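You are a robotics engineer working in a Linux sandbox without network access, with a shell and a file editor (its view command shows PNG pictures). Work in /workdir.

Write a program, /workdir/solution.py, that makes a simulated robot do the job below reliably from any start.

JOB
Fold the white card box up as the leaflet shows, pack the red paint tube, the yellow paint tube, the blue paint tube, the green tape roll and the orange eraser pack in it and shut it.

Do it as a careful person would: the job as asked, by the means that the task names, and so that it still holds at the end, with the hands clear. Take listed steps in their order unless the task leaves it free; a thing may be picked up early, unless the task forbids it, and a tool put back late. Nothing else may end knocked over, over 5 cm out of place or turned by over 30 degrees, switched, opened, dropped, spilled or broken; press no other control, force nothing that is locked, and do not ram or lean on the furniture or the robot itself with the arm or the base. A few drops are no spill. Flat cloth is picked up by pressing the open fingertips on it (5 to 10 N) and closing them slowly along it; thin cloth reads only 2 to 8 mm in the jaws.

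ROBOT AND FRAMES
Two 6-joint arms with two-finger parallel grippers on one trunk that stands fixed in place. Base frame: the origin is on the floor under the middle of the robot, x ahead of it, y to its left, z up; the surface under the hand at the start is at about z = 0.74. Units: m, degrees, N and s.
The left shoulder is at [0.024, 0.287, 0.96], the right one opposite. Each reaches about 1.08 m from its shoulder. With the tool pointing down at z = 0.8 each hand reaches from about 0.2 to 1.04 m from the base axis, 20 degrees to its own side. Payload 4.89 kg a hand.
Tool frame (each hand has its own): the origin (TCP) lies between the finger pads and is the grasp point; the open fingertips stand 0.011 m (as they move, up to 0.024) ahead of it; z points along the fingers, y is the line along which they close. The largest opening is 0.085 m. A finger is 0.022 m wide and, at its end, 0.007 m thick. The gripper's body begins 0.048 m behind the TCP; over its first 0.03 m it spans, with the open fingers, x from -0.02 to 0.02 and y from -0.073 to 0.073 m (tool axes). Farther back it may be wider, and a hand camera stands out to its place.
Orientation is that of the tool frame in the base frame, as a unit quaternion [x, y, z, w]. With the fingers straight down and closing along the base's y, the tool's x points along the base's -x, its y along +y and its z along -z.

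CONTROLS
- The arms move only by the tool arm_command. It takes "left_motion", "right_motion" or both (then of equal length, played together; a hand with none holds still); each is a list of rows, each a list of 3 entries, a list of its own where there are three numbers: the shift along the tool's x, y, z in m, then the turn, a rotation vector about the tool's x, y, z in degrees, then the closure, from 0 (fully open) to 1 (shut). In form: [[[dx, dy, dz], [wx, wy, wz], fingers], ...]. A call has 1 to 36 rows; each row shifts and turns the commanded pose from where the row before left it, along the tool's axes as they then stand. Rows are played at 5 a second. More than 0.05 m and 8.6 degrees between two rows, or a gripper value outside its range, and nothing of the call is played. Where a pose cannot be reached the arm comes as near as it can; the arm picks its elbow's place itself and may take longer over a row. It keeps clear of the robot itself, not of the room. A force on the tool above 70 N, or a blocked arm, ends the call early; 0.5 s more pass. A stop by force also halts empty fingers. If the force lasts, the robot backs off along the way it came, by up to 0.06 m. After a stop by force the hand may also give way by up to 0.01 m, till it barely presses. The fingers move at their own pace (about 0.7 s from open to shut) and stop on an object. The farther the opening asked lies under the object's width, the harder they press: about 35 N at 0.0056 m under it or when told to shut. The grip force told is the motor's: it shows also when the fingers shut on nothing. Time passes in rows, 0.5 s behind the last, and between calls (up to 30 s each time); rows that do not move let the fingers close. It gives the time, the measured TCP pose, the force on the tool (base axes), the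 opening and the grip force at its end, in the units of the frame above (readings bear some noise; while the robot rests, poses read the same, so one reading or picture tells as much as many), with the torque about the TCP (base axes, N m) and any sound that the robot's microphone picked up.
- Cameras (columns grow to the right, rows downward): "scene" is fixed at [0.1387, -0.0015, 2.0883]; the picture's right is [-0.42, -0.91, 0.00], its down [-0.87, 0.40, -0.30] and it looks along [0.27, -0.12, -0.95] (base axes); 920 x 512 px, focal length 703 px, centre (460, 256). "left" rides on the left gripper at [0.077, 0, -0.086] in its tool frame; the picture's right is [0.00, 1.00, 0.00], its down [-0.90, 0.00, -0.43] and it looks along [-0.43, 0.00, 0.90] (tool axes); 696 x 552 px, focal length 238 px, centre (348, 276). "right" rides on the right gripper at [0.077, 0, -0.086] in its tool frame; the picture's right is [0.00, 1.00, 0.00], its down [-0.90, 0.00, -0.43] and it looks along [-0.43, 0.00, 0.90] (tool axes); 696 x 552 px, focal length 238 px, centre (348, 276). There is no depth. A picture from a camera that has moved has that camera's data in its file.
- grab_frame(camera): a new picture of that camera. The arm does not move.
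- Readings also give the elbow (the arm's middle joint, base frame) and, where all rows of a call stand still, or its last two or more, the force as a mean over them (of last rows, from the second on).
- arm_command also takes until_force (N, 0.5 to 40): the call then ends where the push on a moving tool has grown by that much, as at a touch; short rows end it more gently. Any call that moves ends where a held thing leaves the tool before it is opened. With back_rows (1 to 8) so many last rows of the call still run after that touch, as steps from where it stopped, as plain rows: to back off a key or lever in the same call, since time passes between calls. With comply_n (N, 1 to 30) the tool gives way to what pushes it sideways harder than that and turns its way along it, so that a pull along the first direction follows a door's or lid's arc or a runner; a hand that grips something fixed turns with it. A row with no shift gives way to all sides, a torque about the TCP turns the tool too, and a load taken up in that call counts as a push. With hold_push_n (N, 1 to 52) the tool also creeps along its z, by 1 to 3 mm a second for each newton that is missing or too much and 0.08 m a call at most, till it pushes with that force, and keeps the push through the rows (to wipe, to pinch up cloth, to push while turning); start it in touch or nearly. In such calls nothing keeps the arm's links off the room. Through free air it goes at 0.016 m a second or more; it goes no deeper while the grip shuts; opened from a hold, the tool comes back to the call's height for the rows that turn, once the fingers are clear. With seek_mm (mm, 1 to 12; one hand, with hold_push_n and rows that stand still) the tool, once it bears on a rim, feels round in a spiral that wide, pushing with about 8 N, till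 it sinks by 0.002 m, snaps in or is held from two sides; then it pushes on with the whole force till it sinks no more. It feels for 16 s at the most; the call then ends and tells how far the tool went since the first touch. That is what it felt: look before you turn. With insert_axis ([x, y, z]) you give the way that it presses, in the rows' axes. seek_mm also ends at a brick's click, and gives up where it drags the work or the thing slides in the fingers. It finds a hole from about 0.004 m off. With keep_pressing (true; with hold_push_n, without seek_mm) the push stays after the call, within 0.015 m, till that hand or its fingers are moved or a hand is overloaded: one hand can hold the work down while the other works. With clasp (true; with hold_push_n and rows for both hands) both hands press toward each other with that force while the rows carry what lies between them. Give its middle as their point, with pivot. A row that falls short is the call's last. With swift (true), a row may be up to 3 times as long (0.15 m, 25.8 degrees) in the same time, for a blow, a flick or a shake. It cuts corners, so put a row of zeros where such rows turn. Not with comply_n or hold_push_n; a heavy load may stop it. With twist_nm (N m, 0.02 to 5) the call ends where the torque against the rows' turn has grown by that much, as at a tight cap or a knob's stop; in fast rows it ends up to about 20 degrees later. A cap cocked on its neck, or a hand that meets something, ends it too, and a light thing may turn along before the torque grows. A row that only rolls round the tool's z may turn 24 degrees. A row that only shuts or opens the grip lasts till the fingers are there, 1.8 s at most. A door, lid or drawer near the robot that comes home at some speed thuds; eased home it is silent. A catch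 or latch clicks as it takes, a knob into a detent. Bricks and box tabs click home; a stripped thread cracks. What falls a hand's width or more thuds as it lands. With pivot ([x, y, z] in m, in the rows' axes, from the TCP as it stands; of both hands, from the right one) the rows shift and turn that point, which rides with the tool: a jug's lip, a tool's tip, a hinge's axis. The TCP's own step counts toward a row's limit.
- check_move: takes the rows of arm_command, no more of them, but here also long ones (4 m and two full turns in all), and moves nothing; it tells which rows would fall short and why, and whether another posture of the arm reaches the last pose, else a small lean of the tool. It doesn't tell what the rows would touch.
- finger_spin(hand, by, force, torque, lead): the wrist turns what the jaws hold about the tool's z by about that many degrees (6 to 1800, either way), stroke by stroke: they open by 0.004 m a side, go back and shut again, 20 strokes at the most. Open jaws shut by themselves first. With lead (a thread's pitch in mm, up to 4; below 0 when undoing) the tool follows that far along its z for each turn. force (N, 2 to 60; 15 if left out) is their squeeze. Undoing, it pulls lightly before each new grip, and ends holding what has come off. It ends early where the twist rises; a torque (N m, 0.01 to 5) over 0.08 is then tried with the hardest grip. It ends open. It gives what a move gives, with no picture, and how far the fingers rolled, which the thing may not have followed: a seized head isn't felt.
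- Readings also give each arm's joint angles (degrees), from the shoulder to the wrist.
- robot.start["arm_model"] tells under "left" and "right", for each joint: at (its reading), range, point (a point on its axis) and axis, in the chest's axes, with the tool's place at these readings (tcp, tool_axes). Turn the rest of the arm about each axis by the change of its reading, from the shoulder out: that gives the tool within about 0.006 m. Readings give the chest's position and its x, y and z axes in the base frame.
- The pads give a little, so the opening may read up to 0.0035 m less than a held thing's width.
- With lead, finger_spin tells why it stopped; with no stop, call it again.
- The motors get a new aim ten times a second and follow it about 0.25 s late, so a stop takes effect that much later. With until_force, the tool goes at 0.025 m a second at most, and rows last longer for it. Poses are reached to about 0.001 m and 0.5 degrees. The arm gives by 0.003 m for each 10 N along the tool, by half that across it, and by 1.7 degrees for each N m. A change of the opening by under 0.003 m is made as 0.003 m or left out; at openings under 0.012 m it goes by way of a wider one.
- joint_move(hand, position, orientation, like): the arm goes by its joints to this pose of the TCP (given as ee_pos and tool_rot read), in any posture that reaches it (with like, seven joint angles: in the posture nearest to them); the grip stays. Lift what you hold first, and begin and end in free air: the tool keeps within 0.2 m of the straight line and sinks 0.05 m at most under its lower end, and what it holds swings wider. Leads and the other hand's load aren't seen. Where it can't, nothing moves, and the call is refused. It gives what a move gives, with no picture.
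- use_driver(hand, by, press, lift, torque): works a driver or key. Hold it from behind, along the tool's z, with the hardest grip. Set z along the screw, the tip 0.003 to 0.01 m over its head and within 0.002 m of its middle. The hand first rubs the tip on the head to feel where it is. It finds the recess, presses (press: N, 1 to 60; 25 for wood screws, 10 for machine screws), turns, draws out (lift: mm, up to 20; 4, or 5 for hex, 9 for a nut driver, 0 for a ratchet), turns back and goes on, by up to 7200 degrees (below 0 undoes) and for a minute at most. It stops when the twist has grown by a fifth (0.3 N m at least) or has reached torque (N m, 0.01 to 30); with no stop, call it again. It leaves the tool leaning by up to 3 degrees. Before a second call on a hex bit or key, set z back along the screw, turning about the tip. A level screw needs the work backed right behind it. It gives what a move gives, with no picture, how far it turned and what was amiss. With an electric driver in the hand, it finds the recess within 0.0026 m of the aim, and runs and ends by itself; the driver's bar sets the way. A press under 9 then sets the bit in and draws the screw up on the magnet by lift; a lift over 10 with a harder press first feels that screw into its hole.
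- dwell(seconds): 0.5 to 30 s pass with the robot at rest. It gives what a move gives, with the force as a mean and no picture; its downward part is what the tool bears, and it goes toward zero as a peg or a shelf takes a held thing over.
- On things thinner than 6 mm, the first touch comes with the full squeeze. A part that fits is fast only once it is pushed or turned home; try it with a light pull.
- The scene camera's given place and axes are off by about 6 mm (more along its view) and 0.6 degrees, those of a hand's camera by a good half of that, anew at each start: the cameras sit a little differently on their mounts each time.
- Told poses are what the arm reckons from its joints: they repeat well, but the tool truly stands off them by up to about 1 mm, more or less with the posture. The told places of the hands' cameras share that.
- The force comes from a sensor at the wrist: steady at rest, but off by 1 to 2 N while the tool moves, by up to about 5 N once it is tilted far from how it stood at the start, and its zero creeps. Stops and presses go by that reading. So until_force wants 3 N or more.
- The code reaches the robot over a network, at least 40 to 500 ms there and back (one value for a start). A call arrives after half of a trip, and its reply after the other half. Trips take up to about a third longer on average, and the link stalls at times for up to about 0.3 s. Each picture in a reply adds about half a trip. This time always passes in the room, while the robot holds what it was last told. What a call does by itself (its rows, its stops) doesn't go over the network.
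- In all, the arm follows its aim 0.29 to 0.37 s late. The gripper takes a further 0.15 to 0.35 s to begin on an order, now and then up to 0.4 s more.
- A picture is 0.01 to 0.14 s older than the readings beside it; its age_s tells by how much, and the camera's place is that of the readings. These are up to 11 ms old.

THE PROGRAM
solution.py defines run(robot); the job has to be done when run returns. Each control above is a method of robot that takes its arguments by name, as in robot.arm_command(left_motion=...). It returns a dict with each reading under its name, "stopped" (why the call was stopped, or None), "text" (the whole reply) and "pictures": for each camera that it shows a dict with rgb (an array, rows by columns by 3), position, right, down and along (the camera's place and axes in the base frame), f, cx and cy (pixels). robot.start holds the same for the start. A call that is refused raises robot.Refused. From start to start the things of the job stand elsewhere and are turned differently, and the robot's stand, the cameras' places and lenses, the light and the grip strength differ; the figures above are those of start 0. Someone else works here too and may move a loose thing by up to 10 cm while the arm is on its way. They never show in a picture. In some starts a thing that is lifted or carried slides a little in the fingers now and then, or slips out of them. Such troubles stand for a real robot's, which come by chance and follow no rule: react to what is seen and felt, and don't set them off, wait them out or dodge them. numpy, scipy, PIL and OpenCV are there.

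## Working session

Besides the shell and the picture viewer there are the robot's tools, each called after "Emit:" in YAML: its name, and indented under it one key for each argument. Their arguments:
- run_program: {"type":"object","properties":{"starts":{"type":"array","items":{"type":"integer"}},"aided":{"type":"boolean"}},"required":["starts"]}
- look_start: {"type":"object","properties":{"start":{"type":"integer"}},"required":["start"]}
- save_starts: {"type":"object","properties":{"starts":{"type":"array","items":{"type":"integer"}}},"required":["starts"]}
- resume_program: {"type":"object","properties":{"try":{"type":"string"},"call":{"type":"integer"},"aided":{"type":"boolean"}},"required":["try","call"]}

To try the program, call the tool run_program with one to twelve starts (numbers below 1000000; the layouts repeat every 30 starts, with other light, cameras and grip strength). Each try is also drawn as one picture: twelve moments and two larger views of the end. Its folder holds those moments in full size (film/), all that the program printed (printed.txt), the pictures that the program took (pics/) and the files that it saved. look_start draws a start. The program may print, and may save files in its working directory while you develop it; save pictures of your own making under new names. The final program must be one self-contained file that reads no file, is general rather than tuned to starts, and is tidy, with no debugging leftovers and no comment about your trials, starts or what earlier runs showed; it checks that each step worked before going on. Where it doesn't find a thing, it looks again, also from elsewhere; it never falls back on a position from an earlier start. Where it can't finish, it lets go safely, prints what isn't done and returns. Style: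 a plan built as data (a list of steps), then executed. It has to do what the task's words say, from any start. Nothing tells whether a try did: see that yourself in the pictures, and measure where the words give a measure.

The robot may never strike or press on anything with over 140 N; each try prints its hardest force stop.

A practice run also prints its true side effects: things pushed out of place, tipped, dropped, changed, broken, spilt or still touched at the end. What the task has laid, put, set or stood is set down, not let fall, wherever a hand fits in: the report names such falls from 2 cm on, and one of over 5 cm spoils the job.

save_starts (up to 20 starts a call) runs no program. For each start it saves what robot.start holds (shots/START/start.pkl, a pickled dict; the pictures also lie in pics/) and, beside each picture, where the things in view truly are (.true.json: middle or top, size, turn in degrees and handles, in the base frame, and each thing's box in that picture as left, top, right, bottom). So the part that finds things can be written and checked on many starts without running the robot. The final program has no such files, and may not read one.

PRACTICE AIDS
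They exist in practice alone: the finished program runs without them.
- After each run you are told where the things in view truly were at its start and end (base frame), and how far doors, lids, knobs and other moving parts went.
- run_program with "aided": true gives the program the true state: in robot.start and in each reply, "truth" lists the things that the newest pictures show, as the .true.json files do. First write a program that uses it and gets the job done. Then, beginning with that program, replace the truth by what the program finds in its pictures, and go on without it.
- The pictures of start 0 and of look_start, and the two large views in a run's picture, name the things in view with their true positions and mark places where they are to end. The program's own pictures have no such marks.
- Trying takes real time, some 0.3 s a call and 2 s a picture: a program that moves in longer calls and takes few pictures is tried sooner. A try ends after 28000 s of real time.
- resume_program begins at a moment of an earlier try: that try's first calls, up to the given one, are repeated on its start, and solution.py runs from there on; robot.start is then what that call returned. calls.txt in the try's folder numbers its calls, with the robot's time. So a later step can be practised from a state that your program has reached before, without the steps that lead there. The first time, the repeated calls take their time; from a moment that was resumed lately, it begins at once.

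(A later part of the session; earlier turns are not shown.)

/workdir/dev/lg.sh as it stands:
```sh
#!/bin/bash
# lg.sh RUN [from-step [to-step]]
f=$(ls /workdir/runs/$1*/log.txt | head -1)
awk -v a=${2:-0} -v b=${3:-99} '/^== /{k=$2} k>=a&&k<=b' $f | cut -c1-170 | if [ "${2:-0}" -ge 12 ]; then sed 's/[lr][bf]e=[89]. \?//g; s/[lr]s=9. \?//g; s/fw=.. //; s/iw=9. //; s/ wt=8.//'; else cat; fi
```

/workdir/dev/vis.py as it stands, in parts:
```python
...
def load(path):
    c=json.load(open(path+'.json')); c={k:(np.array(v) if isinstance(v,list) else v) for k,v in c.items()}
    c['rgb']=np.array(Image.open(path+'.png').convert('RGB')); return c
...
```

```bash
cd /workdir; sed -n 400,780p src/c_job.py
```

```text
        self.rims.pop(side, None)
        fold = crease()
        self.pry(hand, fold, 45)
        self.overfold(hand, fold, 39, 162)

    def fold_ear(self, order, end):
        """Sweeps an ear inwards round its crease. The finger rises on the way, to lift it over the slot."""
        arms, side = self.arms, self.sides[order]
        hand, angle = self.side_hand(side), 162 if end > 0 else 154

        def pushing(a, gap=0.0):
            box, lean = self.box, np.interp(a, (40, 85, 120), (90, 78, 82))
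            flat, inward = box.along(0, end), box.along(-side * sin(lean), 0, cos(lean))
            hinge = box.at(side * 96.5, end * 65.6, HALF_CARD) + 16 * box.along(side * cos(lean), 0, sin(lean))
            behind = HALF_CARD + HALF_TIP * abs(cos(a)) + 8 * abs(sin(a)) + gap
            return way(hinge + 33 * (cos(a) * flat + sin(a) * inward) - behind * (cos(a) * inward - sin(a) * flat),
                       leaning(box.along(side, 0), 5, box.along(side, 0)))

        self.hold_floor(side, lambda: shifted(pushing(-45, 6), 125 * UP))
        arms.move({hand: [shifted(pushing(-45, 6), 48 * UP), pushing(-45, 6)]})
        arms.move({hand: [pushing(a) for a in np.linspace(-45, angle, 20)]}, speed=60)
        arms.wait(5)
        note("ear", tip(hand)); note_box()  #DEV
        arms.move({hand: [pushing(a) for a in np.linspace(angle, 70, 7)[1:]] + [shifted(pushing(70), 48 * UP)]},
                  speed=80, loaded=True)
        table, seen = self.look(hand).read("table", self.box.world(patch(108, 124, 78, 100, 12) * (side, end, 1))[None])
        note("bare", seen.mean(), table[seen].mean()); note_box()  #DEV
        require(seen.any() and table[seen].mean() > 0.6, "the ear still sticks out")

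    def fold_front(self):
        """Stands the front wall up, rolls its inner half over the ears and presses the tabs home."""
        arms = self.arms
        choices = [(hand, np.sign(self.box.along(1, 0) @ (own_side(hand) - 0.8 * AHEAD))) for hand in HANDS[::-1]]
        hand, side = max(choices, key=lambda choice: own_side(choice[0]) @ self.box.along(0.4 * choice[1], -1))

        def crease():
            cameras = self.box.along(0, -1), self.box.along(0, 1)
            camera = min(cameras, key=lambda camera: abs(roll(hand, self.box.at(0, -150), upright(camera))))
            return Crease(self.box.at(0, -69, HALF_CARD), self.box.along(0, -1), camera)

        def narrow():
            return Crease(self.box.at(24 * side, -69, HALF_CARD), self.box.along(0, -1), self.box.along(side, 0))

        self.hold(other(hand), (-42 * side, 10, CARD), unit(self.box.along(-0.4 * side, 1)), 25, self.box.along(0, -5),
                  lambda: narrow().corner(70, 140))
        lift, fold = crease(), narrow()
        self.rims.pop("front", None)
        self.lift_edge(hand, lift, 95.3, (4, 8))
        arms.move({hand: [lift.on_panel(*point) for point in ((33, 86, 18), (40, 85, 25), (50, 84, 25), (62, 84, 20))]},
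                  speed=30, loaded=True)
        note("lifted", tip(hand)); note_box()  #DEV
        arms.move({hand: [lift.on_panel(62, 84, 20)] * 8 + [lift.on_panel(40, 90, 20), lift.corner(112, 35, 10)]},
                  speed=80, loaded=True)
        note("ajar", tip(hand)); note_box()  #DEV
        arms.travel({hand: fold.corner(112, 20, 20)})
        arms.move({hand: [fold.on_panel(*point) for point in ((15, 90, 20), (35, 88, 20), (55, 86, 20), (62, 82, 20),
                                                              (70, 80, 20), (80, 80, 10), (90, 80, 10))]}, speed=40)
        note("front up", tip(hand)); note_box()  #DEV
        arc = [fold.corner(-2 - 6.1 * sin(a / 2) - 30 * sin(a) + HALF_CARD * cos(a),
                           45.3 + 6.1 * cos(a / 2) + 30 * cos(a) + HALF_CARD * sin(a)) for a in (15, 30, 45, 60, 72, 84)]
        arms.move({hand: arc}, speed=30, loaded=True)
        note("rolled", tip(hand)); note_box()  #DEV

        def jaws(inner, height, opening):
            """The inner pad stands this far inside the crease."""
            return way(fold.hinge - (inner - opening / 2) * fold.out + (height - HALF_CARD) * UP, fold.upright, opening)

        arms.move({hand: [jaws(29.1, 55.9, opening) for opening in np.linspace(0, 36, 10)]
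                   + [jaws(29.1, 20, 36), jaws(28.5, 12, 30)]}, speed=30, loaded=True)
        note("straddled", tip(hand)); note_box()  #DEV
        for opening, height in ((26, 12), (22, 13.5), (18, 15.5), (15, 17), (12, 18), (9, 18)):
            arms.move({hand: [jaws(opening - 1.5, height, opening)] * 3}, speed=30, loaded=True)
            note("closing", tip(hand)); note_box()  #DEV
        arms.move({hand: [jaws(5.75, 18, 5.5)] * 4 + [jaws(5.75, 7, 5.5)]}, speed=20, loaded=True)
        note("pushed", tip(hand)); note_box()  #DEV
        arms.move({hand: [jaws(13.5, 7, 21)] * 4 + [jaws(13.5, 62, 21), jaws(4, 62, 0)]}, speed=80, loaded=True)
        for height in (41, 38):
            arms.move({hand: [jaws(4, 52, 0), jaws(4, height, 0), jaws(4, height, 0)]}, speed=20, loaded=True)
            note("pressed", tip(hand)); note_box()  #DEV
            if arms.clicks >= 2:
                break
        self.rise([hand])
        require(arms.clicks, "the tabs did not click into their slots")
        self.rims["tray"] = TRAY_RIM

    def hold_tray(self, hand, x):
        """One hand presses the tray's floor down for the other one's work on the lid."""
        side = -1 if hand == "left" else 1
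        self.hold(hand, (x, -18, CARD), self.box.along(side, 0), 35, self.box.along(0, 3),
                  lambda: way(self.box.at(-150 * side, 30, 200), upright(self.box.along(0, -1))))

    def on_lid(self, hand, slopes, beyond, opening=0.0, bend=0.0):
        """Jaws astride the flap with their tips `beyond` its crease, for these slopes of back wall and lid."""
        box, side = self.box, -1 if hand == "left" else 1
        up = box.along(0, cos(slopes[1] + bend), sin(slopes[1] + bend))
        return way(box.at(32 * side, *along_lid(slopes, LID_LENGTH)) + beyond * up,
                   aim(-cos(20) * up - sin(20) * box.along(side, 0), box.along(side, 0)), opening)

    def take_lid(self, hand, slopes, beyond):
        """Catches the edge of the sloping lid between open jaws, draws it upright and pinches it."""
        arms = self.arms

        def astride(slopes, gap, depth, opening):
            y, z = along_lid(slopes, LID_LENGTH + FLAP_LENGTH)
            return way(self.box.at(32 if hand == "right" else -32, y + gap - opening / 2, z - depth),
                       self.on_lid(hand, LID_UPRIGHT, 0).axes, opening)

        self.fly({hand: astride(slopes, 35, -35, 84)})
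        arms.move({hand: [astride(slopes, 35, 20, 84), astride(np.add(slopes, LID_UPRIGHT) / 2, 2, 25, 70),
                          astride(LID_UPRIGHT, 4, 28, 25), self.on_lid(hand, LID_UPRIGHT, beyond, 20)]}, speed=110)
        note("astride", tip(hand)); note_box()  #DEV
        self.pinch_lid(hand, beyond)

    def pinch_lid(self, hand, beyond):
        self.arms.move({hand: [self.on_lid(hand, LID_UPRIGHT, beyond)] * 6})
        note("taken", tip(hand)); note_box()  #DEV
        require(self.arms.width(hand) > 1, "the lid is not between the fingers")
        self.pinching = hand

    def hold_lid(self, hand):
        """Has a hand hold the lid upright, taken over from the other hand or caught anew."""
        if self.pinching is None:
            self.hold_tray(other(hand), 0)
            self.take_lid(hand, LID_OPEN, -14)
        elif self.pinching != hand:
            self.fly({hand: self.on_lid(hand, LID_UPRIGHT, 60, 30)})
            self.arms.move({hand: [self.on_lid(hand, LID_UPRIGHT, -14, 30)]}, speed=120)
            self.pinch_lid(hand, -14)
            self.arms.move({other(hand): [self.on_lid(other(hand), LID_UPRIGHT, -14, 22)] * 4
                            + [self.on_lid(other(hand), LID_UPRIGHT, 60, 22)]}, speed=120, loaded=True)

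    def raise_back(self):
        """Pries the lid ajar, carries its far edge up on a finger's flank and stands the back wall up by it."""
        arms = self.arms
        self.hold_tray("left", 48)
        back, lid = (Crease(self.box.at(52, y, HALF_CARD), self.box.along(0, 1), self.box.along(0, -1))
                     for y in (BACK_HINGE, BACK_HINGE + BACK_LENGTH))
        self.rims.pop("lid", None)
        self.ceiling, length = 240, LID_LENGTH + FLAP_LENGTH
        self.fly({"right": lid.corner(length + 7, 160)})
        if self.lift_edge("right", lid, length, (3.5, 4), 30):
            arms.move({"right": [lid.on_panel(30, length - 4, 9)] * 8 + [lid.on_panel(28, length + 6, 5)]}, speed=60, loaded=True)
        arms.move({"right": [lid.corner(length + 8, 60), lid.corner(length + 6, 6)]}, speed=120)
        swing = [back.carrying(angle, 205) for angle in np.linspace(6, 90, 13)]
        arms.move({"right": swing + swing[:5:-1] + [back.carrying(40, 230)]}, speed=110, loaded=True)
        note("back"); note_box()  #DEV
        self.take_lid("right", (22, 43), -14)
        stand = [self.on_lid("right", slopes, -14) for slopes in (LID_UPRIGHT, (70, 95), (80, 98), (95, 102))]
        arms.move({"right": stand}, speed=50, loaded=True)
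        arms.wait(6)
        note(tip("right")); note_box()  #DEV
        require(arms.width("right") > 1, "the lid slipped out")
        arms.move({"right": stand[::-1]}, speed=50, loaded=True)

    def fold_wing(self, side):
        """One hand holds the lid upright while the other one sweeps a wing round onto its inside."""
        arms, hand = self.arms, "right" if side > 0 else "left"
        self.hold_lid(other(hand))

        def pushing(a, gap=0.0):
            flat, inward = self.box.along(side, 0), self.box.along(0, -1)
            behind = HALF_CARD + HALF_TIP * abs(cos(a)) + FINGER * abs(sin(a)) + gap
            return way(self.box.at(side * 92.3, *along_lid(LID_UPRIGHT, 87)) + 24 * (cos(a) * flat + sin(a) * inward)
                       - behind * (cos(a) * inward - sin(a) * flat), aim(-UP - 0.27 * flat + 0.22 * cos(a) * inward, inward))

        self.fly({hand: shifted(pushing(0, 12), self.box.along(45 * side, 0))})
        arms.move({hand: [pushing(0, 12)]})
        arms.move({hand: [pushing(a) for a in np.linspace(0, 172, 21)]}, speed=50)
        pushed = arms.steady_force(hand, 6)
        note("over", tip(hand), tip(other(hand))); note_box()  #DEV
        arms.move({hand: [pushing(a) for a in np.linspace(172, 70, 7)[1:]] + [pushing(70, 25)]}, speed=80, loaded=True)
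        resistance = (pushed - arms.steady_force(hand)) @ self.box.along(0, -1)
        note("resistance", round(resistance, 1)); note_box()  #DEV
        require(resistance > 1.2, "the wing slipped off the finger")

    def fold_flap(self):
        """Pinches the flap and twists it over, only so far that it will later spring against the front wall."""
        arms = self.arms
        self.hold_tray("right", 0)
        if self.pinching:
            arms.move({"left": [self.on_lid("left", LID_UPRIGHT, -14, 16)] * 4 + [self.on_lid("left", LID_UPRIGHT, 10, 16)]},
                      speed=80, loaded=True)
            self.pinch_lid("left", 10)
        else:
            self.take_lid("left", LID_OPEN, 10)

        def twisted(bend, beyond=10.0, opening=0.0):
            slopes = np.add(LID_UPRIGHT, np.subtract(LID_OPEN, LID_UPRIGHT) * min(bend / 50, 1))
            return self.on_lid("left", slopes, beyond, opening, bend)

        arms.move({"left": [twisted(bend) for bend in np.linspace(0, 103, 13)]}, speed=60, loaded=True)
        arms.wait(6)
        note("twist", tip("left")); note_box()  #DEV
        require(arms.width("left") > 1, "the flap slipped out")
        arms.move({"left": [twisted(bend) for bend in (90, 75, 60)] + [twisted(60, 10, 25)] * 4 + [twisted(60, 60, 25)]},
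                  speed=80, loaded=True)
        self.pinching = None
        note("released"); note_box()  #DEV
        self.rise()

    # ----- packing

    def hand_for(self, point):
        return "left" if point[1] > self.box.origin[1] else "right"

    def grasp_yaw(self, hand, name):
        """The camera's heading for a grasp: along the thing, or for a round one with most room for the fingers."""
        place, thing = self.places[name], THINGS[name]
        home = heading(SHOULDER[hand] - place.origin)
        if thing.symmetry:
            return min((place.yaw, place.yaw + 180), key=lambda yaw: abs(wrap(yaw - home)))
        others = np.vstack([self.box.world(TRAY_RIM[:, :3] * (0.9, 0.9, 0))]
                           + [footprint(THINGS[key], at) for key, at in self.places.items() if key != name])

        def room(yaw):
            fingers = Frame(place.origin, yaw).world([(0, -40, 0), (0, 40, 0)])
            return min(60, np.linalg.norm(others[:, None] - fingers, axis=2).min()) - abs(yaw - home) / 100

        return max(home + np.arange(-90, 90, 15), key=room)

    def pick(self, hand, name):
        """Takes a thing up, looking at it on the way down, and tells the heading that it is held at."""
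        arms, thing = self.arms, THINGS[name]
        opening = thing.width + (9 if self.in_box(self.places[name]) else 20)

        def over(height, opening=opening):
            return way(self.places[name].origin + height * UP, upright(level(self.grasp_yaw(hand, name))), opening)

        self.fly({hand: over(120), other(hand): self.aside(other(hand))})
        for height in (120, 58):
            arms.travel({hand: over(height)})
            seen = find_thing([self.look(hand)], thing, self.places[name].origin, height)
            note_thing(name, seen, height)  #DEV
            require(seen, f"the {name} is not where it was")
            self.places[name] = seen
        yaw = self.grasp_yaw(hand, name)
        arms.move({hand: [over(56)]}, speed=120)
        if arms.attempt({hand: [over(4.5)]}, until_force=5):
            arms.move({hand: [shifted(arms.here(hand), 4 * UP)]})
        grasp = arms.here(hand)._replace(opening=thing.grip - 5)
        arms.move({hand: [grasp] * 6})
        note("gripped", tip(hand), arms.state[hand + "_finger_force"]); note_thing(name, seen)  #DEV
        self.carrying = hand
        require(-3.5 < arms.width(hand) - thing.grip < 8, f"the {name} is not between the fingers")
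        clear = 14 * unit(seen.origin - self.box.at(0, 50)) if "front" in self.rims else 0 * UP
        stop = arms.attempt({hand: [shifted(grasp, clear + 2 * UP), shifted(grasp, clear + 65 * UP)]}, speed=100)
        note("lifted", tip(hand), stop); note_thing(name, seen)  #DEV
        require(not stop, f"the {name} slipped out")
        return yaw

    def bearing(self, hand, name, place, height):
        """The hand holds a thing this high over a place, with its length along the place's x."""
        axes = min((upright(place.along(s, 0)) for s in (1, -1)), key=lambda axes: abs(roll(hand, place.origin, axes)))
        return way(place.origin + height * UP, axes, THINGS[name].grip - 5)

    def carry(self, hand, name, place):
        stop = self.arms.attempt({hand: self.arms.route(hand, self.bearing(hand, name, place, 72))}, speed=160)
        note("carried", tip(hand), stop); note_thing(name, place)  #DEV
        require(not stop and self.arms.width(hand) > THINGS[name].grip - 3.5, f"the {name} slipped out")

    def put(self, hand, name, place, floor=0.0):
        """Sets the held thing down by feel, lets go and looks at it."""
        arms = self.arms
        self.carry(hand, name, place)
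        arms.attempt({hand: [self.bearing(hand, name, place, floor + 3)]}, until_force=5)
        note("down", tip(hand), arms.state["stopped"]); note_thing(name, place)  #DEV
        require(arms.width(hand) > THINGS[name].grip - 3.5, f"the {name} slipped out")
        require(arms.tip(hand)[2] < TABLE + floor + 30, f"the {name} landed on a wall")
        released = arms.here(hand)._replace(opening=arms.width(hand) + 7)
        arms.move({hand: [released] * 5 + [shifted(released, 30 * UP)]}, speed=60)
        self.carrying = None
        arms.move({hand: [shifted(released, 115 * UP)]})
        seen = find_thing([self.look(hand)], THINGS[name], place.origin, 40)
        note_thing(name, seen, "put")  #DEV
        self.places[name] = seen or place

    def in_box(self, place):
        return "tray" in self.rims and (abs(self.box.local(place.origin)[:2]) < (85, 52)).all()

    def pack(self, name):
        """Brings a thing into the box from the side, clear of the raised lid.

        One that has fallen into the box is set in its slot if the fingers can get at it."""
        x, y, turned = THINGS[name].slot
        if name not in self.places:
            require(not self.find_things([name]) or not self.find_in_box([name]), f"the {name} is not found")
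        hand = self.hand_for(self.places[name].origin)
        try:
            self.pick(hand, name)
        except Setback:
            if not self.in_box(self.places[name]):
                raise
            self.let_go()
            return
        beside = self.box.local(self.places[name].origin)[0]
        if abs(beside) > 100:
            self.carry(hand, name, Frame(self.box.at(np.clip(beside, -180, 180), 0), self.box.yaw + turned))
        self.carry(hand, name, Frame(self.box.at(x, 22), self.box.yaw + turned))
        self.sight_box(self.look(hand))
        self.put(hand, name, Frame(self.box.at(x, y), self.box.yaw + turned), CARD)
        require(self.in_box(self.places[name]), f"the {name} is not in the box")

    def check_contents(self):
        """Packs again what does not show in the box and turns up on the table."""
        missing = self.find_in_box(THINGS)
        lost = missing and self.find_things(missing)
        for name in missing:
            if name in lost:
                print(f"The {name} shows neither in the box nor on the table.")
            elif not self.in_box(self.places[name]):
                self.pack(name)

    # ----- shutting

    def ridge(self, ajar, bend, radius, opening=50.0, push=0.0):
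        """Open fingers astride the flap's crease: the near one on the flap, the far one on the lid."""
        box = self.box
        down = vec(-cos(ajar - bend), sin(ajar - bend))
        point = (vec(BACK_HINGE + push - LID_LENGTH * cos(ajar), 46.3 + LID_LENGTH * sin(ajar)) + radius * down
                 + HALF_CARD * vec(down[1], -down[0]))
        lean = np.degrees(np.arcsin((radius * sin(bend) + HALF_CARD * (1 - cos(bend))) / 50)) - ajar if radius > 0 else 0
        return self.near_finger(*point, lean, opening)

    def near_finger(self, y, z, lean, opening=50.0):
        across = self.box.along(1, 0)
        return way(self.box.at(0, y, z), turn(across, lean) @ upright(across), opening, (0, opening / 2))

    def shut(self):
        """Pushes the lid over, bends the flap in between two fingers and presses it down inside the front wall."""
        self.overlook("right")
        self.hold("left", (-88, -67, WALL_TOP), self.box.along(-1, 0), 35, self.box.along(0, 0),
                  lambda: way(self.box.at(40, 0, 200), upright(self.box.along(1, 0))))
        arms, box = self.arms, self.box
        back = Crease(box.at(0, BACK_HINGE, HALF_CARD), box.along(0, 1), box.along(1, 0))
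        lid = Crease(box.at(0, BACK_HINGE, 46.3), box.along(0, 1), box.along(1, 0))

        def backstop(x, y, z):
            away = unit(box.along(-1, 0.8))
            return touch(box.at(x, y, z), leaning(away, 35, -away), box.along(0, -1))

        self.fly({"right": back.carrying(48, 195)})
        arms.move({"right": [back.carrying(a, np.interp(a, (55, 90), (172, 160))) for a in range(50, 91, 10)]
                   + [lid.on_panel(a, np.interp(a, (100, 155), (98, 118)), np.interp(a, (90, 135), (20, 0)))
                      for a in (100, 112, 124, 135, 145, 155)]}, speed=80, loaded=True)
        note("lid over", tip("right")); note_box()  #DEV
        arms.move({"right": [self.ridge(27, 58, -1, opening) for opening in (*np.linspace(0, 50, 8), 50, 50)]
                   + [self.ridge(27, 58, 23)]}, speed=40, loaded=True)
        note("astride", tip("right")); note_box()  #DEV
        holder = arms.aimed["left"]
        arms.move({"left": [shifted(holder, 17 * UP), shifted(holder, 32 * UP + box.along(-37, 0))]}, speed=60, loaded=True)
        self.holding = None
        arms.move({"left": [backstop(-140, 0, 70), backstop(-130, 90, 70), backstop(-15, 90, 32)]})
        arms.move({"left": [backstop(-15, 70.5, 32)]}, speed=30)
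        note("backstop", tip("left")); note_box()  #DEV
        arms.move({"right": [self.ridge(ajar, bend, radius, push=push) for ajar, bend, radius, push in (
            (25, 85, 23, 3), (23, 103, 22, 5), (20, 106, 22, 5), (16, 104, 22, 5), (12, 101, 19, 4))]}, speed=30)
        note("in", tip("right")); note_box()  #DEV
        arms.move({"right": [self.ridge(8.5, 97, 13, push=1), self.near_finger(-63.5, 52, -1), self.near_finger(-63.5, 52, -5),
                             self.near_finger(-63.5, 51.5, -6)]}, speed=30, loaded=True)
        arms.wait(6)
        note("pressed", tip("right")); note_box()  #DEV
        arms.move({"right": [shifted(arms.aimed["right"], 25 * UP)]}, speed=20, loaded=True)
        arms.move({"left": [backstop(-15, 90, 32)]}, speed=30)
        self.rise()
        note("clear"); note_box()  #DEV
        self.check_shut()

    def check_shut(self):
        """From the side, the table has to show just over the lid's far edge, and none of the things."""
        self.fly({"left": self.aside("left"), "right": way(self.box.at(75, -30, 125), upright(self.box.along(1, 0)))})
        self.arms.wait(5)
        view = self.look("right")
        over = self.box.world(patch(57, 66, -55, -20, -97)[:, ::-1])[None]
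        top = self.box.world(patch(-75, 45, -45, 45, WALL_TOP))[None]
        table, seen = view.read("table", over)
        colours = sum(np.prod(view.read(colour, top), axis=0).mean() for colour in ("red", "green", "blue", "orange"))
        note("shut", seen.mean(), table[seen].mean(), colours); note_box()  #DEV
        require(seen.any() and table[seen].mean() > 0.7 and colours < 0.03, "the lid has sprung open")

    def stand_clear(self):
        self.fly({hand: self.aside(hand) for hand in HANDS})
```

```bash
cd /workdir; cat src/d_plan.py src/z_dev.py src/build.py dev/l.sh; dev/l.sh 057 22 22; ls runs | tail -5
```

```text
# -------------------------------------------------------------------------------------------- plan

Step = namedtuple("Step", "what action arguments", defaults=[()])

PLAN = [
    Step("find the blank", Job.find_blank),
    *[Step(f"set up the {hand} camera", Job.calibrate, (hand,)) for hand in HANDS],
    Step("clear the way for folding", Job.clear_way),
    Step("stand the first side up", Job.raise_side, (0,)),
    Step("make room for the other folds", Job.shift_blank),
    Step("stand the second side up", Job.raise_side, (1,)),
    *[Step(f"fold the {which} side's {where} ear in", Job.fold_ear, (order, end))
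      for order, which in ((1, "second"), (0, "first")) for end, where in ((1, "back"), (-1, "front"))],
    Step("fold and lock the front wall", Job.fold_front),
    Step("square the tray up", Job.square_up),
    Step("stand the back wall and the lid up", Job.raise_back),
    Step("fold the lid's left wing", Job.fold_wing, (-1,)),
    Step("fold the lid's right wing", Job.fold_wing, (1,)),
    Step("fold the lid's flap", Job.fold_flap),
    *[Step(f"pack the {name}", Job.pack, (name,)) for name in THINGS],
    Step("check that all five things are in the box", Job.check_contents),
    Step("shut the lid", Job.shut),
    Step("take the hands away", Job.stand_clear),
]


TRIES = 4


def carry_out(job, step):
    """Does a step, and after a setback lets go and does it again. Tells whether it is done."""
    for _ in range(TRIES):
        try:
            step.action(job, *step.arguments)
            return True
        except (Setback, job.robot.Refused) as setback:
            print(f"{step.what}: {setback}")
            note("FAILED", setback)  #DEV
            job.places.clear()
            job.let_go()
            if DEV.get("once"): return False  #DEV
    return False


def run(robot):
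    robot = Spy(robot)  #DEV
    job = Job(robot)
    for number, step in enumerate(PLAN):
        if not begin(job, number, step): continue  #DEV
        if not carry_out(job, step):
            print("Not done:", "; ".join(step.what for step in PLAN[number:]))
            return


# ---- development only
import pickle, base64
np.set_printoptions(precision=1, suppress=True, linewidth=200)
DEV = {"job": None, "truth": {}, "seen": [], "n": 0, "t": 0, "last": None, "resume": None, "states": {}, "fit": "", "score": 0}
LOG = open("log.txt", "w", buffering=1)
class Spy:
    def __init__(s, robot):
        s.r = robot; s.start = robot.start; s.eat(robot.start)
    def eat(s, rep):
        DEV["seen"] = [t["name"] for t in rep.get("truth") or []]
        DEV["truth"].update({t["name"]: t for t in rep.get("truth") or []}); DEV["t"] = rep.get("time", DEV["t"])
        txt = rep.get("text") or ""
        extra = " ".join(l for l in txt.split("\n") if any(k in l for k in ("heard", "short by")))[:200]
        if rep.get("stopped") or extra: note("!!", (rep.get("stopped") or "")[:150], extra)
        return rep
    def __getattr__(s, k):
        f = getattr(s.r, k)
        if k == "Refused": return f
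        def g(**kw):
            DEV["n"] += 1
            return s.eat(f(**kw))
        return g
def note(*a): print(f"[{DEV['n']}]", *a, file=LOG)
def _f(v): return "(" + " ".join(f"{x:.1f}" for x in v) + ")"
def _tf(t): return Frame([t["centre"][0] * 1000, t["centre"][1] * 1000, TABLE], t["yaw"])
def tip(h):
    J = DEV["job"]; a = J.arms
    return f"{h[0]} tip{_f(J.box.local(a.tip(h)))} e{_f(J.box.R.T @ (a.pose(h)[0] - a.aimed[h].place))} F{_f(J.box.R.T @ a.force(h))} w{a.width(h):.1f}"
def note_box(scene=False):
    J = DEV["job"]
    if scene: J.robot.grab_frame(camera="scene")
    J = DEV["job"]; t = DEV["truth"].get("white card box")
    if not t or "white card box" not in DEV["seen"] and not DEV["seen"]: return print("      box", _f([*J.box.origin[:2], J.box.yaw]), file=LOG)
    b = _tf(t)
    print("      true", _f([*J.box.local(b.origin)[:2], wrap(b.yaw - J.box.yaw)]) if "white card box" in DEV["seen"] else "?", "tilt%s" % t["tilt"] if t["tilt"] else "", " ".join(
        "".join(w[0] for w in n[15:].split()) + "=%.0f" % DEV["truth"][n]["now"] for n in sorted(DEV["seen"])
        if "now" in DEV["truth"][n] and n.startswith("white") and abs(DEV["truth"][n]["now"]) > 0.5), file=LOG)
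def note_thing(name, place, tag=""):
    t = DEV["truth"].get(name) if name in DEV["seen"] else None; sym = THINGS[name].symmetry
    e = "" if not (t and place) else _f([*place.local(_tf(t).origin)[:2], wrap((t["yaw"] - place.yaw) * 360 / sym) * sym / 360 if sym else 0]) + f" z{t['foot_top_z'][0]*1000-740:.0f} tilt{t['tilt']}"
    print("      ", name[:3], tag, place and _f([*place.origin[:2], place.yaw]), "%.2f" % DEV["score"], "true", e, file=LOG)
def begin(J, k, step):
    if k == 0: DEV["first"] = resume(J)
    if k < DEV["first"] or DEV["last"] and k >= DEV["last"]: return False
    print(f"== {k} {step.what} @call {DEV['n']} t={DEV['t']:.0f}", file=LOG)
    d = {a: b for a, b in J.__dict__.items() if a not in ("robot", "arms")}
    enc = lambda v: ("F", v.origin, v.yaw) if isinstance(v, Frame) else {a: enc(b) for a, b in v.items()} if isinstance(v, dict) else v
    DEV["states"].setdefault(k, pickle.dumps((DEV["n"], enc(d), {h: tuple(w) for h, w in J.arms.aimed.items()})))
    pickle.dump(DEV["states"], open("states.pkl", "wb"))
    return True
def resume(J):
    if not DEV["resume"]: return 0
    k, blob = DEV["resume"]; DEV["n"], d, aimed = pickle.loads(base64.b64decode(blob))
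    dec = lambda v: Frame(*v[1:]) if isinstance(v, tuple) and v and isinstance(v[0], str) and v[0] == "F" else {a: dec(b) for a, b in v.items()} if isinstance(v, dict) else v
    J.__dict__.update(dec(d)); J.arms.aimed = {h: Way(*w) for h, w in aimed.items()}
    if J.clutter is None: J.clutter = np.zeros((1, 3))
    return k
"""build.py [final] [last=K] [from=RUNPREFIX:K]  -> /workdir/solution.py"""
import sys,glob,pickle,base64,re
a=dict(x.split('=') if '=' in x else (x,1) for x in sys.argv[1:])
s=''.join(open(f'/workdir/src/{n}.py').read() for n in ('a_core','b_sight','c_job','d_plan'))
if 'final' in a:
    s=''.join(l for l in s.splitlines(True) if not l.rstrip().endswith('#DEV'))
    assert 'DEV' not in s and not re.search(r'\bnote(_\w+)?\(',s)
else:
    s+=open('/workdir/src/z_dev.py').read()
    if 'last' in a: s+=f'DEV["last"]={a["last"]}\n'
    if 'once' in a: s+='DEV["once"]=1\n'
    if 'from' in a:
        r,k=a['from'].split(':'); d=glob.glob(f'/workdir/runs/{r}*')[0]; blob=pickle.load(open(d+'/states.pkl','rb'))[int(k)]
        s+=f'DEV["resume"]=({k},{base64.b64encode(blob)!r})\n'; print('resume',d.split('/')[-1],'call',pickle.loads(blob)[0])
open('/workdir/solution.py','w').write(s); compile(s,'solution.py','exec')
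#!/bin/bash
# compact log: l.sh RUN from [to]
/workdir/dev/lg.sh "$@" | awk '/^  /{printf " |%s",$0;next}{printf "\n%s",$0}' | tr -s ' '; echo

== 22 check that all five things are in the box @call 318 t=614
[322] sight n61/80 eig12 bare0.00 bloat0.61 rms0.31 | true (-0.3 -1.6 0.1) bw=46 llw=96 l=15 lf=59 rlw=97 | red (444.6 66.7 182.0) 0.41 true (-0.4 -0.2 -2.0) z3 tilt0 | yel (448.6 30.7 182.0) 0.17 true (3.6 0.6 -1.0) z3 tilt0 | blu None 0.03 true | gre (478.6 -16.3 0.0) 0.72 true (-1.6 0.3 0.0) z3 tilt0 | ora None 0.24 true | blu None 0.03 true | ora None 0.05 true | blu None 0.02 true | ora (418.6 1.7 18.0) 0.42 true (-6.1 -13.5 70.0) z3 tilt0 | blu (771.6 248.5 182.0) 0.43 true (-1.3 1.5 0.0) z0 tilt0 | blu 120 (772.6 246.5 182.0) 0.45 true (-0.4 -0.5 0.0) z0 tilt0 | blu 58 (777.6 247.5 182.0) 0.42 true (4.6 0.3 0.0) z0 tilt0
[347] gripped l tip(-248.1 336.3 1.7) e(-0.1 0.1 0.1) F(-0.4 -0.7 0.3) w22.7 18.4 | blu (777.6 247.5 182.0) 0.42 true (4.6 0.3 1.0) z0 tilt0
[348] lifted l tip(-247.8 335.5 66.4) e(0.2 -0.7 -0.2) F(-0.1 -0.2 -1.0) w22.7 None | blu (777.6 247.5 182.0) 0.42 true (4.6 0.3 1.0) z65 tilt0
[349] carried l tip(-180.2 0.0 71.5) e(-0.3 0.0 -0.7) F(-0.0 0.3 -0.8) w22.7 None | blu (441.8 179.7 359.9) 0.42 true (-4.8 0.3 -178.9) z70 tilt0
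[350] carried l tip(60.8 22.7 71.0) e(0.8 0.7 -1.2) F(-0.2 -0.2 -0.7) w22.7 None | blu (463.5 -60.3 359.9) 0.42 true (-4.5 -0.7 -178.9) z69 tilt0
[352] sight n63/74 eig12 bare0.00 bloat1.41 rms0.19 | true (-1.4 -2.8 0.1) bw=46 l=15 rlw=97
[353] carried l tip(59.7 -0.1 72.8) e(-0.2 -0.2 0.6) F(0.2 0.6 -0.6) w22.7 None | blu (442.7 -61.4 359.9) 0.42 true (-4.7 0.4 -178.9) z71 tilt0
[354] down l tip(60.2 -0.5 6.0) e(0.2 -0.4 -0.2) F(0.1 -0.4 -0.2) w22.7 None | blu (442.7 -61.4 359.9) 0.42 true (-5.7 -0.6 -178.9) z4 tilt0 | blu put (437.7 -62.4 182.0) 0.29 true (-0.4 -0.4 -1.0) z3 tilt0
053_start8
054_start8
055_start8
056_start8
057_start8
```

```bash
cd /workdir; ls runs/057_start8; cat runs/057_start8/printed.txt | tail; for r in 048 054 055 056 057; do echo $r; grep -E "gripped|lifted l|lifted r|down |!!" runs/${r}_start8/log.txt | cut -c1-140; done; python3 - <<'E'
import json
t=json.load(open('/workdir/shots/8/pics/000_scene.true.json')) if False else None
import glob
print(glob.glob('/workdir/shots/8/**/*',recursive=True))
E
```

```text
calls.txt
film
film.png
log.txt
pics
printed.txt
solution.py
states.pkl
solution.py:1345: RuntimeWarning: Mean of empty slice.
  note("shut", seen.mean(), table[seen].mean(), colours); note_box()  #DEV
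numpy/_core/_methods.py:144: RuntimeWarning: invalid value encountered in divide
  ret = ret.dtype.type(ret / rcount)
shut the lid: the lid has sprung open
shut the lid: the lid has sprung open
shut the lid: the lid has sprung open
shut the lid: the lid has sprung open
Not done: shut the lid; take the hands away
048
[188] gripped r tip(266.9 172.1 0.3) e(-0.3 -0.0 0.3) F(0.8 -0.4 2.9) w46.9 18.8
[189] lifted r tip(267.5 171.7 63.7) e(0.1 -0.5 -1.3) F(0.5 -0.2 -0.9) w46.9 None
[191] down r tip(15.6 34.1 7.3) e(0.1 1.0 0.7) F(0.2 0.0 0.2) w46.9 None
[204] gripped r tip(179.8 165.1 1.1) e(0.0 0.0 0.1) F(0.4 -0.2 0.4) w35.7 15.2
[205] lifted r tip(180.1 164.4 65.3) e(0.2 -0.7 -0.7) F(0.7 0.2 -1.1) w35.7 None
[207] down r tip(15.2 -24.8 6.9) e(-0.4 0.2 0.4) F(0.5 -0.5 0.3) w35.7 None
[300] !! stopped in row 5 (right hand): the held thing left the tool; the commanded pose is now the measured one 
054
[198] gripped l tip(-268.6 92.9 1.4) e(-0.0 0.1 0.0) F(0.4 0.0 0.5) w22.7 18.4
[199] lifted l tip(-268.5 92.2 66.4) e(0.1 -0.6 0.0) F(-0.3 -0.0 -1.6) w22.7 None
[205] down l tip(-60.5 -0.5 6.5) e(-0.4 -0.6 0.3) F(-0.5 0.0 -0.6) w22.7 None
[220] gripped l tip(-300.3 -43.9 1.3) e(-0.1 0.0 0.2) F(-0.4 -0.1 0.2) w22.4 16.9
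[221] lifted l tip(-300.0 -44.3 66.1) e(0.2 -0.4 0.0) F(0.1 0.7 -1.5) w22.4 None
[227] down l tip(-29.1 -0.6 6.3) e(-0.2 -0.7 0.1) F(-0.2 -0.3 0.0) w22.4 None
[242] gripped l tip(-250.1 321.5 1.9) e(-0.1 0.0 0.1) F(0.0 0.2 0.3) w22.4 18.3
[243] lifted l tip(-249.8 321.6 66.9) e(0.2 0.1 0.1) F(-0.1 0.4 -1.1) w22.4 None
[249] down l tip(59.8 0.1 7.0) e(-0.3 0.1 0.8) F(-0.1 0.1 -0.7) w22.4 None
055
[281] gripped r tip(293.2 265.3 0.3) e(0.0 0.0 0.1) F(0.2 -0.1 0.0) w47.9 19.4
[282] lifted r tip(293.2 264.9 64.7) e(0.1 -0.3 -0.5) F(0.2 0.0 -0.2) w47.9 None
[287] !! stopped in row 2 (right hand): the force on the tool changed by as much as was asked; the commanded pose now lies on the row's line
[308] gripped r tip(15.1 20.0 3.1) e(-0.8 0.4 2.7) F(0.3 -0.3 5.4) w47.9 19.2
[309] lifted r tip(15.6 19.5 65.2) e(-0.4 -0.1 -0.2) F(0.3 -0.2 -0.8) w47.9 None
[313] !! stopped in row 2 (right hand): the force on the tool changed by as much as was asked; the commanded pose now lies on the row's line
[334] gripped r tip(14.6 23.2 3.1) e(-0.9 0.1 3.3) F(1.1 -2.0 7.4) w47.9 20.0
[335] lifted r tip(15.5 23.0 65.1) e(0.0 -0.1 0.3) F(0.4 -0.2 -0.6) w47.6 None
[339] !! stopped in row 2 (right hand): the force on the tool changed by as much as was asked; the commanded pose now lies on the row's line
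056
[285] gripped r tip(292.6 264.8 0.8) e(0.0 -0.1 0.0) F(-0.0 0.1 0.4) w47.9 19.2
[286] lifted r tip(292.5 265.0 65.7) e(0.1 0.2 -0.1) F(0.4 -0.5 -0.9) w47.9 None
[292] down r tip(16.1 32.7 7.4) e(0.5 -0.3 0.7) F(0.3 -0.2 0.1) w47.9 None
[307] gripped r tip(200.2 266.2 1.6) e(-0.1 -0.0 0.1) F(0.4 0.1 0.2) w35.7 14.7
[308] lifted r tip(200.3 265.4 66.0) e(0.1 -0.7 -0.5) F(0.4 -0.3 -1.0) w35.7 None
[314] down r tip(13.7 -23.6 8.3) e(-1.6 1.4 1.8) F(0.1 -0.1 -0.1) w35.7 None
[348] gripped l tip(-247.5 329.0 1.5) e(0.0 -0.1 0.1) F(0.3 0.3 0.0) w22.4 16.1
[349] lifted l tip(-248.1 329.8 65.6) e(-0.6 0.7 -0.8) F(0.0 0.0 -1.5) w22.4 None
[355] down l tip(59.7 -0.2 6.0) e(-0.3 -0.2 -0.2) F(-0.0 0.1 -1.4) w22.0 None
[391] !! stopped in row 2 (left hand): the force on the tool changed by as much as was asked; the commanded pose now lies on the row's line,
[393] gripped l tip(-405.7 -9.0 8.6) e(-0.0 0.1 0.0) F(-0.4 -0.2 0.0) w30.8 0.1
[423] !! stopped in row 1 (left hand): the force on the tool changed by as much as was asked; the commanded pose now lies on the row's line,
[425] gripped l tip(12.2 -28.5 43.6) e(0.0 0.0 0.0) F(-0.0 0.2 -0.5) w31.1 0.2
[486] !! stopped in row 2 (right hand): the force on the tool changed by as much as was asked; the commanded pose now lies on the row's line
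[488] gripped r tip(15.5 33.3 13.1) e(0.0 0.0 0.1) F(0.4 0.4 -1.3) w46.9 18.9
[489] lifted r tip(15.6 33.2 78.1) e(0.0 -0.1 0.1) F(0.6 0.5 -1.3) w46.9 None
[494] !! stopped in row 2 (right hand): the force on the tool changed by as much as was asked; the commanded pose now lies on the row's line
[494] down r tip(16.0 32.9 12.1) e(0.0 0.0 0.0) F(0.7 0.4 -0.6) w46.5 stopped in row 2 (right hand): the force on the tool changed by as muc
[508] !! stopped in row 1 (left hand): the force on the tool changed by as much as was asked; the commanded pose now lies on the row's line,
[510] gripped l tip(15.0 -26.2 43.1) e(0.0 0.0 0.0) F(-0.0 0.2 -0.7) w30.4 0.0
057
[347] gripped l tip(-248.1 336.3 1.7) e(-0.1 0.1 0.1) F(-0.4 -0.7 0.3) w22.7 18.4
[348] lifted l tip(-247.8 335.5 66.4) e(0.2 -0.7 -0.2) F(-0.1 -0.2 -1.0) w22.7 None
[354] down l tip(60.2 -0.5 6.0) e(0.2 -0.4 -0.2) F(0.1 -0.4 -0.2) w22.7 None
['/workdir/shots/8/start.pkl', '/workdir/shots/8/pics', '/workdir/shots/8/pics/000_scene.png', '/workdir/shots/8/pics/000_left.json', '/workdir/shots/8/pics/000_left.png', '/workdir/shots/8/pics/000_scene.json', '/workdir/shots/8/pics/000_scene.true.json', '/workdir/shots/8/pics/000_right.true.json', '/workdir/shots/8/pics/000_right.png', '/workdir/shots/8/pics/000_left.true.json', '/workdir/shots/8/pics/000_right.json']
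```

```bash
cd /workdir; tail -45 runs/057_start8/calls.txt | cut -c1-200 | head -5; grep -n "" runs/057_start8/calls.txt | sed -n 340,360p | cut -c1-220; dev/l.sh 057 23 23 | cut -c1-330
```

```text
435 827.6 s arm_command
436 830.4 s arm_command
437 832.0 s arm_command
438 834.6 s arm_command
439 836.3 s arm_command
340:340 647.6 s dwell
341:341 647.6 s grab_frame
342:342 649.0 s arm_command
343:343 650.1 s dwell
344:344 650.2 s grab_frame
345:345 651.5 s arm_command
346:346 654.3 s arm_command
347:347 656.8 s arm_command
348:348 658.5 s arm_command
349:349 661.6 s arm_command
350:350 664.0 s arm_command
351:351 665.0 s dwell
352:352 665.1 s grab_frame
353:353 666.4 s arm_command
354:354 670.0 s arm_command
355:355 672.5 s arm_command
356:356 673.7 s arm_command
357:357 674.8 s dwell
358:358 674.8 s grab_frame
359:359 676.7 s arm_command
360:360 680.0 s arm_command

== 23 shut the lid @call 358 t=675
[362] sight n80/80 eig15 bare0.00 bloat0.80 rms0.29 | true (0.0 -0.0 0.9) bw=46 llw=96 l=15 lf=59 rlw=97
[365] sight n59/60 eig13 bare0.00 bloat0.16 rms0.32 | true (-0.6 0.1 0.9) llw=96 l=15 lf=59 rlw=97
[368] hold left l tip(-78.9 -65.2 53.6) e(0.1 2.5 10.7) F(0.1 -0.2 34.1) w0.0
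[370] sight n50/60 eig10 bare0.00 bloat-0.09 rms0.31 | true (-0.6 -0.5 0.7) bw=46 iw=89 llw=96 lf=59 rlw=97 wt=90
[373] lid over r tip(0.3 -31.0 97.3) e(0.2 -0.2 -0.2) F(-0.2 1.7 0.5) w0.0 | true (-0.6 -0.5 -0.3) bw=91 iw=88 llw=96 l=64 lf=59 rlw=97 wt=91
[374] astride r tip(0.1 -40.8 92.5) e(0.0 -0.0 -0.1) F(-0.7 1.2 0.7) w50.0 | true (-0.6 -0.5 -0.3) iw=88 llw=96 l=62 lf=60 rlw=96 wt=91
[377] backstop l tip(-18.0 81.4 26.0) e(-0.2 -0.0 0.4) F(-0.2 0.5 -0.1) w0.0 | true (-0.6 -0.5 0.7) bw=91 iw=88 llw=96 l=62 lf=60 wt=91
[378] in r tip(-0.1 -29.2 60.6) e(-0.2 0.5 1.2) F(2.4 -1.8 3.2) w51.1 | true (-0.6 0.5 0.7) bw=87 iw=88 llw=96 l=78 lf=104 rlw=96 wt=91
[380] pressed r tip(-0.3 -37.8 48.9) e(-0.2 0.7 -0.0) F(0.1 1.1 0.4) w50.0 | true (-0.6 -0.5 0.7) bw=88 iw=88 l=93 lf=86 rlw=96 wt=91
[383] clear | true (-0.6 -0.5 0.7) bw=87 iw=88 llw=96 l=94 lf=86 rlw=96 wt=91
[387] shut 0.0 nan 0.00827446 | true (-0.6 -0.5 0.7) bw=87 iw=88 l=94 lf=86 rlw=96 wt=91
[387] FAILED the lid has sprung open
[392] sight n72/80 eig13 bare0.00 bloat-1.18 rms0.18 | true (2.8 2.6 0.9) bw=87 iw=88 llw=96 l=94 lf=86 wt=91
[395] sight n56/60 eig13 bare0.00 bloat-2.83 rms0.05 | true (3.0 4.4 0.7) iw=88 llw=96 l=94 lf=86 rlw=96 wt=91
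[398] hold left l tip(-79.0 -66.7 52.2) e(0.2 2.2 9.4) F(-1.1 -1.6 31.5) w0.0
[400] sight n55/60 eig11 bare0.00 bloat-2.79 rms0.05 | true (3.0 4.0 0.7) bw=87 iw=88 llw=96 l=94 lf=86 wt=91
[403] lid over r tip(0.2 -30.4 98.0) e(0.1 0.4 0.5) F(0.2 0.6 -0.2) w0.0 | true (3.0 4.0 0.7) bw=87 iw=88 llw=96 l=94 lf=86 rlw=96 wt=91
[404] astride r tip(0.3 -40.0 92.6) e(0.3 0.8 0.0) F(0.2 0.9 -0.3) w49.7 | true (3.0 4.0 0.7) iw=88 llw=96 l=94 lf=86 rlw=96 wt=91
[407] backstop l tip(-17.7 81.2 25.7) e(0.2 -0.1 -0.0) F(-0.5 1.1 -0.5) w0.0 | true (3.0 -0.0 0.7) bw=87 iw=88 llw=96 l=94 lf=86 wt=91
[408] in r tip(-0.5 -28.9 59.3) e(-0.5 0.9 0.1) F(0.3 0.3 -0.3) w49.7 | true (3.1 -1.0 0.7) bw=87 iw=88 llw=96 l=94 lf=86 wt=91
[410] pressed r tip(-0.1 -38.5 49.3) e(-0.0 0.1 0.4) F(0.3 0.5 0.0) w50.0 | true (3.1 -1.0 0.7) bw=87 iw=88 llw=96 l=94 lf=86 wt=91
[413] clear | true (3.1 -1.0 0.7) bw=87 iw=88 llw=96 l=94 lf=86 rlw=96 wt=91
[417] shut 0.0 nan 0.00639203 | true (3.1 -1.0 0.7) bw=87 iw=88 l=94 lf=86 rlw=96 wt=91
[417] FAILED the lid has sprung open
[422] sight n79/80 eig14 bare0.00 bloat-1.41 rms0.24 | true (2.6 2.0 0.3) bw=87 iw=88 llw=96 l=94 lf=86 wt=91
[425] sight n60/60 eig13 bare0.00 bloat-2.73 rms0.04 | true (3.1 3.6 0.3) iw=88 llw=96 l=94 lf=86 rlw=96 wt=91
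[428] hold left l tip(-78.7 -65.5 53.3) e(-1.1 1.7 10.5) F(-2.5 -0.6 35.1) w0.0
[430] sight n57/60 eig11 bare0.00 bloat-2.86 rms0.04 | true (2.9 3.0 0.2) bw=87 iw=88 llw=96 l=94 lf=86 wt=91
[433] lid over r tip(1.2 -30.5 97.6) e(1.1 0.1 0.1) F(0.5 1.1 -0.6) w0.0 | true (2.9 4.0 0.2) iw=88 llw=96 l=94 lf=86 rlw=96 wt=91
[434] astride r tip(0.8 -40.1 92.5) e(0.8 0.6 -0.1) F(0.5 0.6 -0.6) w50.0 | true (2.9 4.0 0.2) iw=88 llw=96 l=94 lf=86 rlw=96 wt=91
[437] backstop l tip(-17.5 80.9 26.0) e(0.3 -0.4 0.3) F(-0.6 1.7 0.4) w0.0 | true (2.9 -1.0 0.2) bw=87 iw=88 llw=96 l=94 lf=86 wt=91
[438] in r tip(0.0 -30.1 59.9) e(-0.0 -0.2 0.7) F(0.8 0.4 -0.3) w50.0 | true (2.9 -1.0 1.2) bw=87 iw=88 llw=96 l=94 lf=86 wt=91
[440] pressed r tip(-0.3 -38.6 49.5) e(-0.3 0.1 0.6) F(0.4 0.2 -0.4) w50.0 | true (2.9 -1.0 1.2) bw=87 iw=88 llw=96 l=94 lf=86 wt=91
[443] clear | true (2.9 -1.0 1.2) bw=87 iw=88 llw=96 l=94 lf=86 rlw=96 wt=91
[447] shut 0.0 nan 0.0036733781 | true (2.9 -1.0 1.2) bw=87 iw=88 l=94 lf=86 rlw=96 wt=91
[447] FAILED the lid has sprung open
[452] sight n79/80 eig14 bare0.00 bloat-1.32 rms0.25 | true (2.4 2.4 0.9) bw=87 iw=88 llw=96 l=94 lf=86 wt=91
[455] sight n59/61 eig13 bare0.00 bloat-2.78 rms0.05 | true (2.9 3.8 1.0) iw=88 llw=96 l=94 lf=86 rlw=96 wt=91
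[458] hold left l tip(-81.9 -67.1 52.2) e(-2.7 1.3 9.4) F(1.6 -2.2 38.2) w0.0
[460] sight n50/61 eig9 bare0.00 bloat-2.68 rms0.05 | true (2.6 3.7 0.1) bw=87 iw=88 llw=96 l=94 lf=86 wt=91
[463] lid over r tip(1.0 -30.9 97.1) e(0.9 -0.2 -0.4) F(0.7 0.7 -0.4) w0.0 | true (2.6 3.7 0.1) iw=88 llw=96 l=94 lf=86 rlw=96 wt=91
[464] astride r tip(1.0 -40.7 92.7) e(0.9 -0.0 0.2) F(0.2 0.9 -0.5) w49.7 | true (2.6 3.7 0.1) iw=88 llw=96 l=94 lf=86 rlw=96 wt=91
[467] backstop l tip(-19.8 80.2 23.6) e(-1.7 -1.1 -1.9) F(-0.4 1.5 0.0) w0.0 | true (2.6 -1.3 1.1) bw=87 iw=88 llw=96 l=94 lf=86 wt=91
[468] in r tip(-0.3 -29.3 58.9) e(-0.3 0.5 -0.3) F(0.7 0.0 -0.8) w49.7 | true (2.6 -1.3 1.1) bw=87 iw=88 llw=96 l=94 lf=86 wt=91
[470] pressed r tip(0.2 -38.8 48.3) e(0.2 -0.2 -0.5) F(0.6 0.3 0.4) w49.7 | true (2.6 -1.3 1.1) bw=87 iw=88 llw=96 l=94 lf=85 wt=91
[473] clear | true (2.6 -1.3 1.1) bw=87 iw=88 llw=96 l=94 lf=85 rlw=96 wt=91
[477] shut 0.0 nan 0.0040166345 | true (2.6 -1.3 1.1) bw=87 iw=88 l=94 lf=85 rlw=96 wt=91
[477] FAILED the lid has sprung open
```

```bash
cd /workdir; python3 - <<'E'
import json
t=json.load(open('/workdir/shots/8/pics/000_scene.true.json'))
L=t if isinstance(t,list) else t.get('things',t)
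for x in L:
    if not x['name'].startswith('white card box '): print(x)
E
ls runs/057_start8/pics | head -20; ls runs/057_start8/film; grep -n -i "broken" -r runs/*/printed.txt | head
```

```text
{'name': 'white card box', 'centre': [0.532, -0.016, 0.741], 'size': [0.193, 0.138, 0.003], 'yaw': -93.0, 'tilt': 0, 'foot_top_z': [0.74, 0.743], 'box': [441, 268, 576, 397]}
{'name': 'red paint tube', 'centre': [0.536, 0.268, 0.75], 'size': [0.087, 0.029, 0.019], 'yaw': 150.0, 'tilt': 0, 'foot_top_z': [0.74, 0.759], 'box': [355, 225, 404, 252]}
{'name': 'yellow paint tube', 'centre': [0.399, 0.303, 0.75], 'size': [0.087, 0.029, 0.019], 'yaw': -117.0, 'tilt': 0, 'foot_top_z': [0.74, 0.759], 'box': [300, 266, 331, 312]}
{'name': 'blue paint tube', 'centre': [0.766, 0.25, 0.75], 'size': [0.087, 0.029, 0.019], 'yaw': 175.0, 'tilt': 0, 'foot_top_z': [0.74, 0.759], 'box': [442, 130, 479, 167]}
{'name': 'green tape roll', 'centre': [0.626, -0.249, 0.749], 'size': [0.048, 0.048, 0.018], 'yaw': -163.0, 'tilt': 0, 'foot_top_z': [0.74, 0.758], 'box': [637, 347, 668, 376]}
{'name': 'orange eraser pack', 'centre': [0.704, -0.205, 0.749], 'size': [0.05, 0.036, 0.018], 'yaw': 163.0, 'tilt': 0, 'foot_top_z': [0.74, 0.758], 'box': [634, 294, 671, 328]}
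{'name': 'brass post bar', 'centre': [0.642, 0.412, 0.778], 'size': [0.018, 0.054, 0.059], 'yaw': -90.0, 'tilt': 0, 'foot_top_z': [0.748, 0.807], 'box': [338, 147, 358, 166]}
{'name': 'leather washer', 'centre': [0.585, 0.412, 0.758], 'size': [0.018, 0.018, 0.005], 'yaw': 90.0, 'tilt': 0, 'foot_top_z': [0.756, 0.761], 'box': [327, 170, 337, 180]}
{'name': 'leather washer', 'centre': [0.535, 0.412, 0.758], 'size': [0.018, 0.018, 0.005], 'yaw': 90.0, 'tilt': 0, 'foot_top_z': [0.756, 0.761], 'box': [310, 191, 320, 201]}
{'name': 'fittings board', 'centre': [0.545, 0.412, 0.749], 'size': [0.05, 0.26, 0.019], 'yaw': -90.0, 'tilt': 0, 'foot_top_z': [0.74, 0.759], 'box': [265, 143, 373, 257]}
{'name': 'brass thumb nut', 'centre': [0.485, 0.412, 0.754], 'size': [0.016, 0.015, 0.013], 'yaw': 90.0, 'tilt': 0, 'foot_top_z': [0.748, 0.761], 'box': [293, 212, 304, 223]}
372_right.json
372_right.png
376_left.json
376_left.png
379_left.json
379_left.png
382_left.json
382_left.png
385_left.json
385_left.png
389_left.json
389_left.png
391_right.json
391_right.png
396_left.json
396_left.png
399_left.json
399_left.png
407_left.json
407_left.png
00_520s.png
01_551s.png
02_581s.png
03_612s.png
04_645s.png
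05_680s.png
06_721s.png
07_761s.png
08_802s.png
09_845s.png
10_891s.png
11_922s.png
```

```bash
cd /workdir; ls runs/057_start8/pics/*.png | xargs -n1 basename | tr '\n' ' '; cat dev/mont.py; head -3 runs/057_start8/calls.txt; wc -l runs/057_start8/calls.txt
```

```text
372_right.png 376_left.png 379_left.png 382_left.png 385_left.png 389_left.png 391_right.png 396_left.png 399_left.png 407_left.png 413_left.png 418_right.png 421_right.png 426_right.png 444_right.png 449_right.png 452_right.png 457_right.png 475_right.png 481_right.png 484_right.png 489_right.png 507_right.png 512_right.png 515_right.png 520_right.png 538_right.png import sys,glob
from PIL import Image
# usage: mont.py RUNPREFIX i j k ... (indices into sorted pics; f3 = film frame 3) [s=scale]
d=glob.glob(f'/workdir/runs/{sys.argv[1]}_*')[0]
P=sorted(glob.glob(d+'/pics/*.png')); F=sorted(glob.glob(d+'/film/*.png'))
sc=1.0; cols=2; fs=[]
for a in sys.argv[2:]:
    if a.startswith('s='): sc=float(a[2:])
    elif a.startswith('c='): cols=int(a[2:])
    elif a[0]=='f': fs.append(F[int(a[1:])])
    else: fs.append(P[int(a)])
ims=[Image.open(f).convert('RGB') for f in fs]; ims=[i.resize((int(i.width*sc),int(i.height*sc)),Image.LANCZOS) for i in ims]
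w=max(i.width for i in ims); h=max(i.height for i in ims); cols=min(cols,len(ims))
W=Image.new('RGB',(w*cols,h*((len(ims)+cols-1)//cols)))
for k,i in enumerate(ims): W.paste(i,((k%cols)*w,(k//cols)*h))
W.save('/workdir/pics/m.png'); print([f.split('/')[-1] for f in fs],len(P))
1 3.1 s arm_command
2 3.2 s grab_frame
3 3.5 s grab_frame
479 runs/057_start8/calls.txt
```

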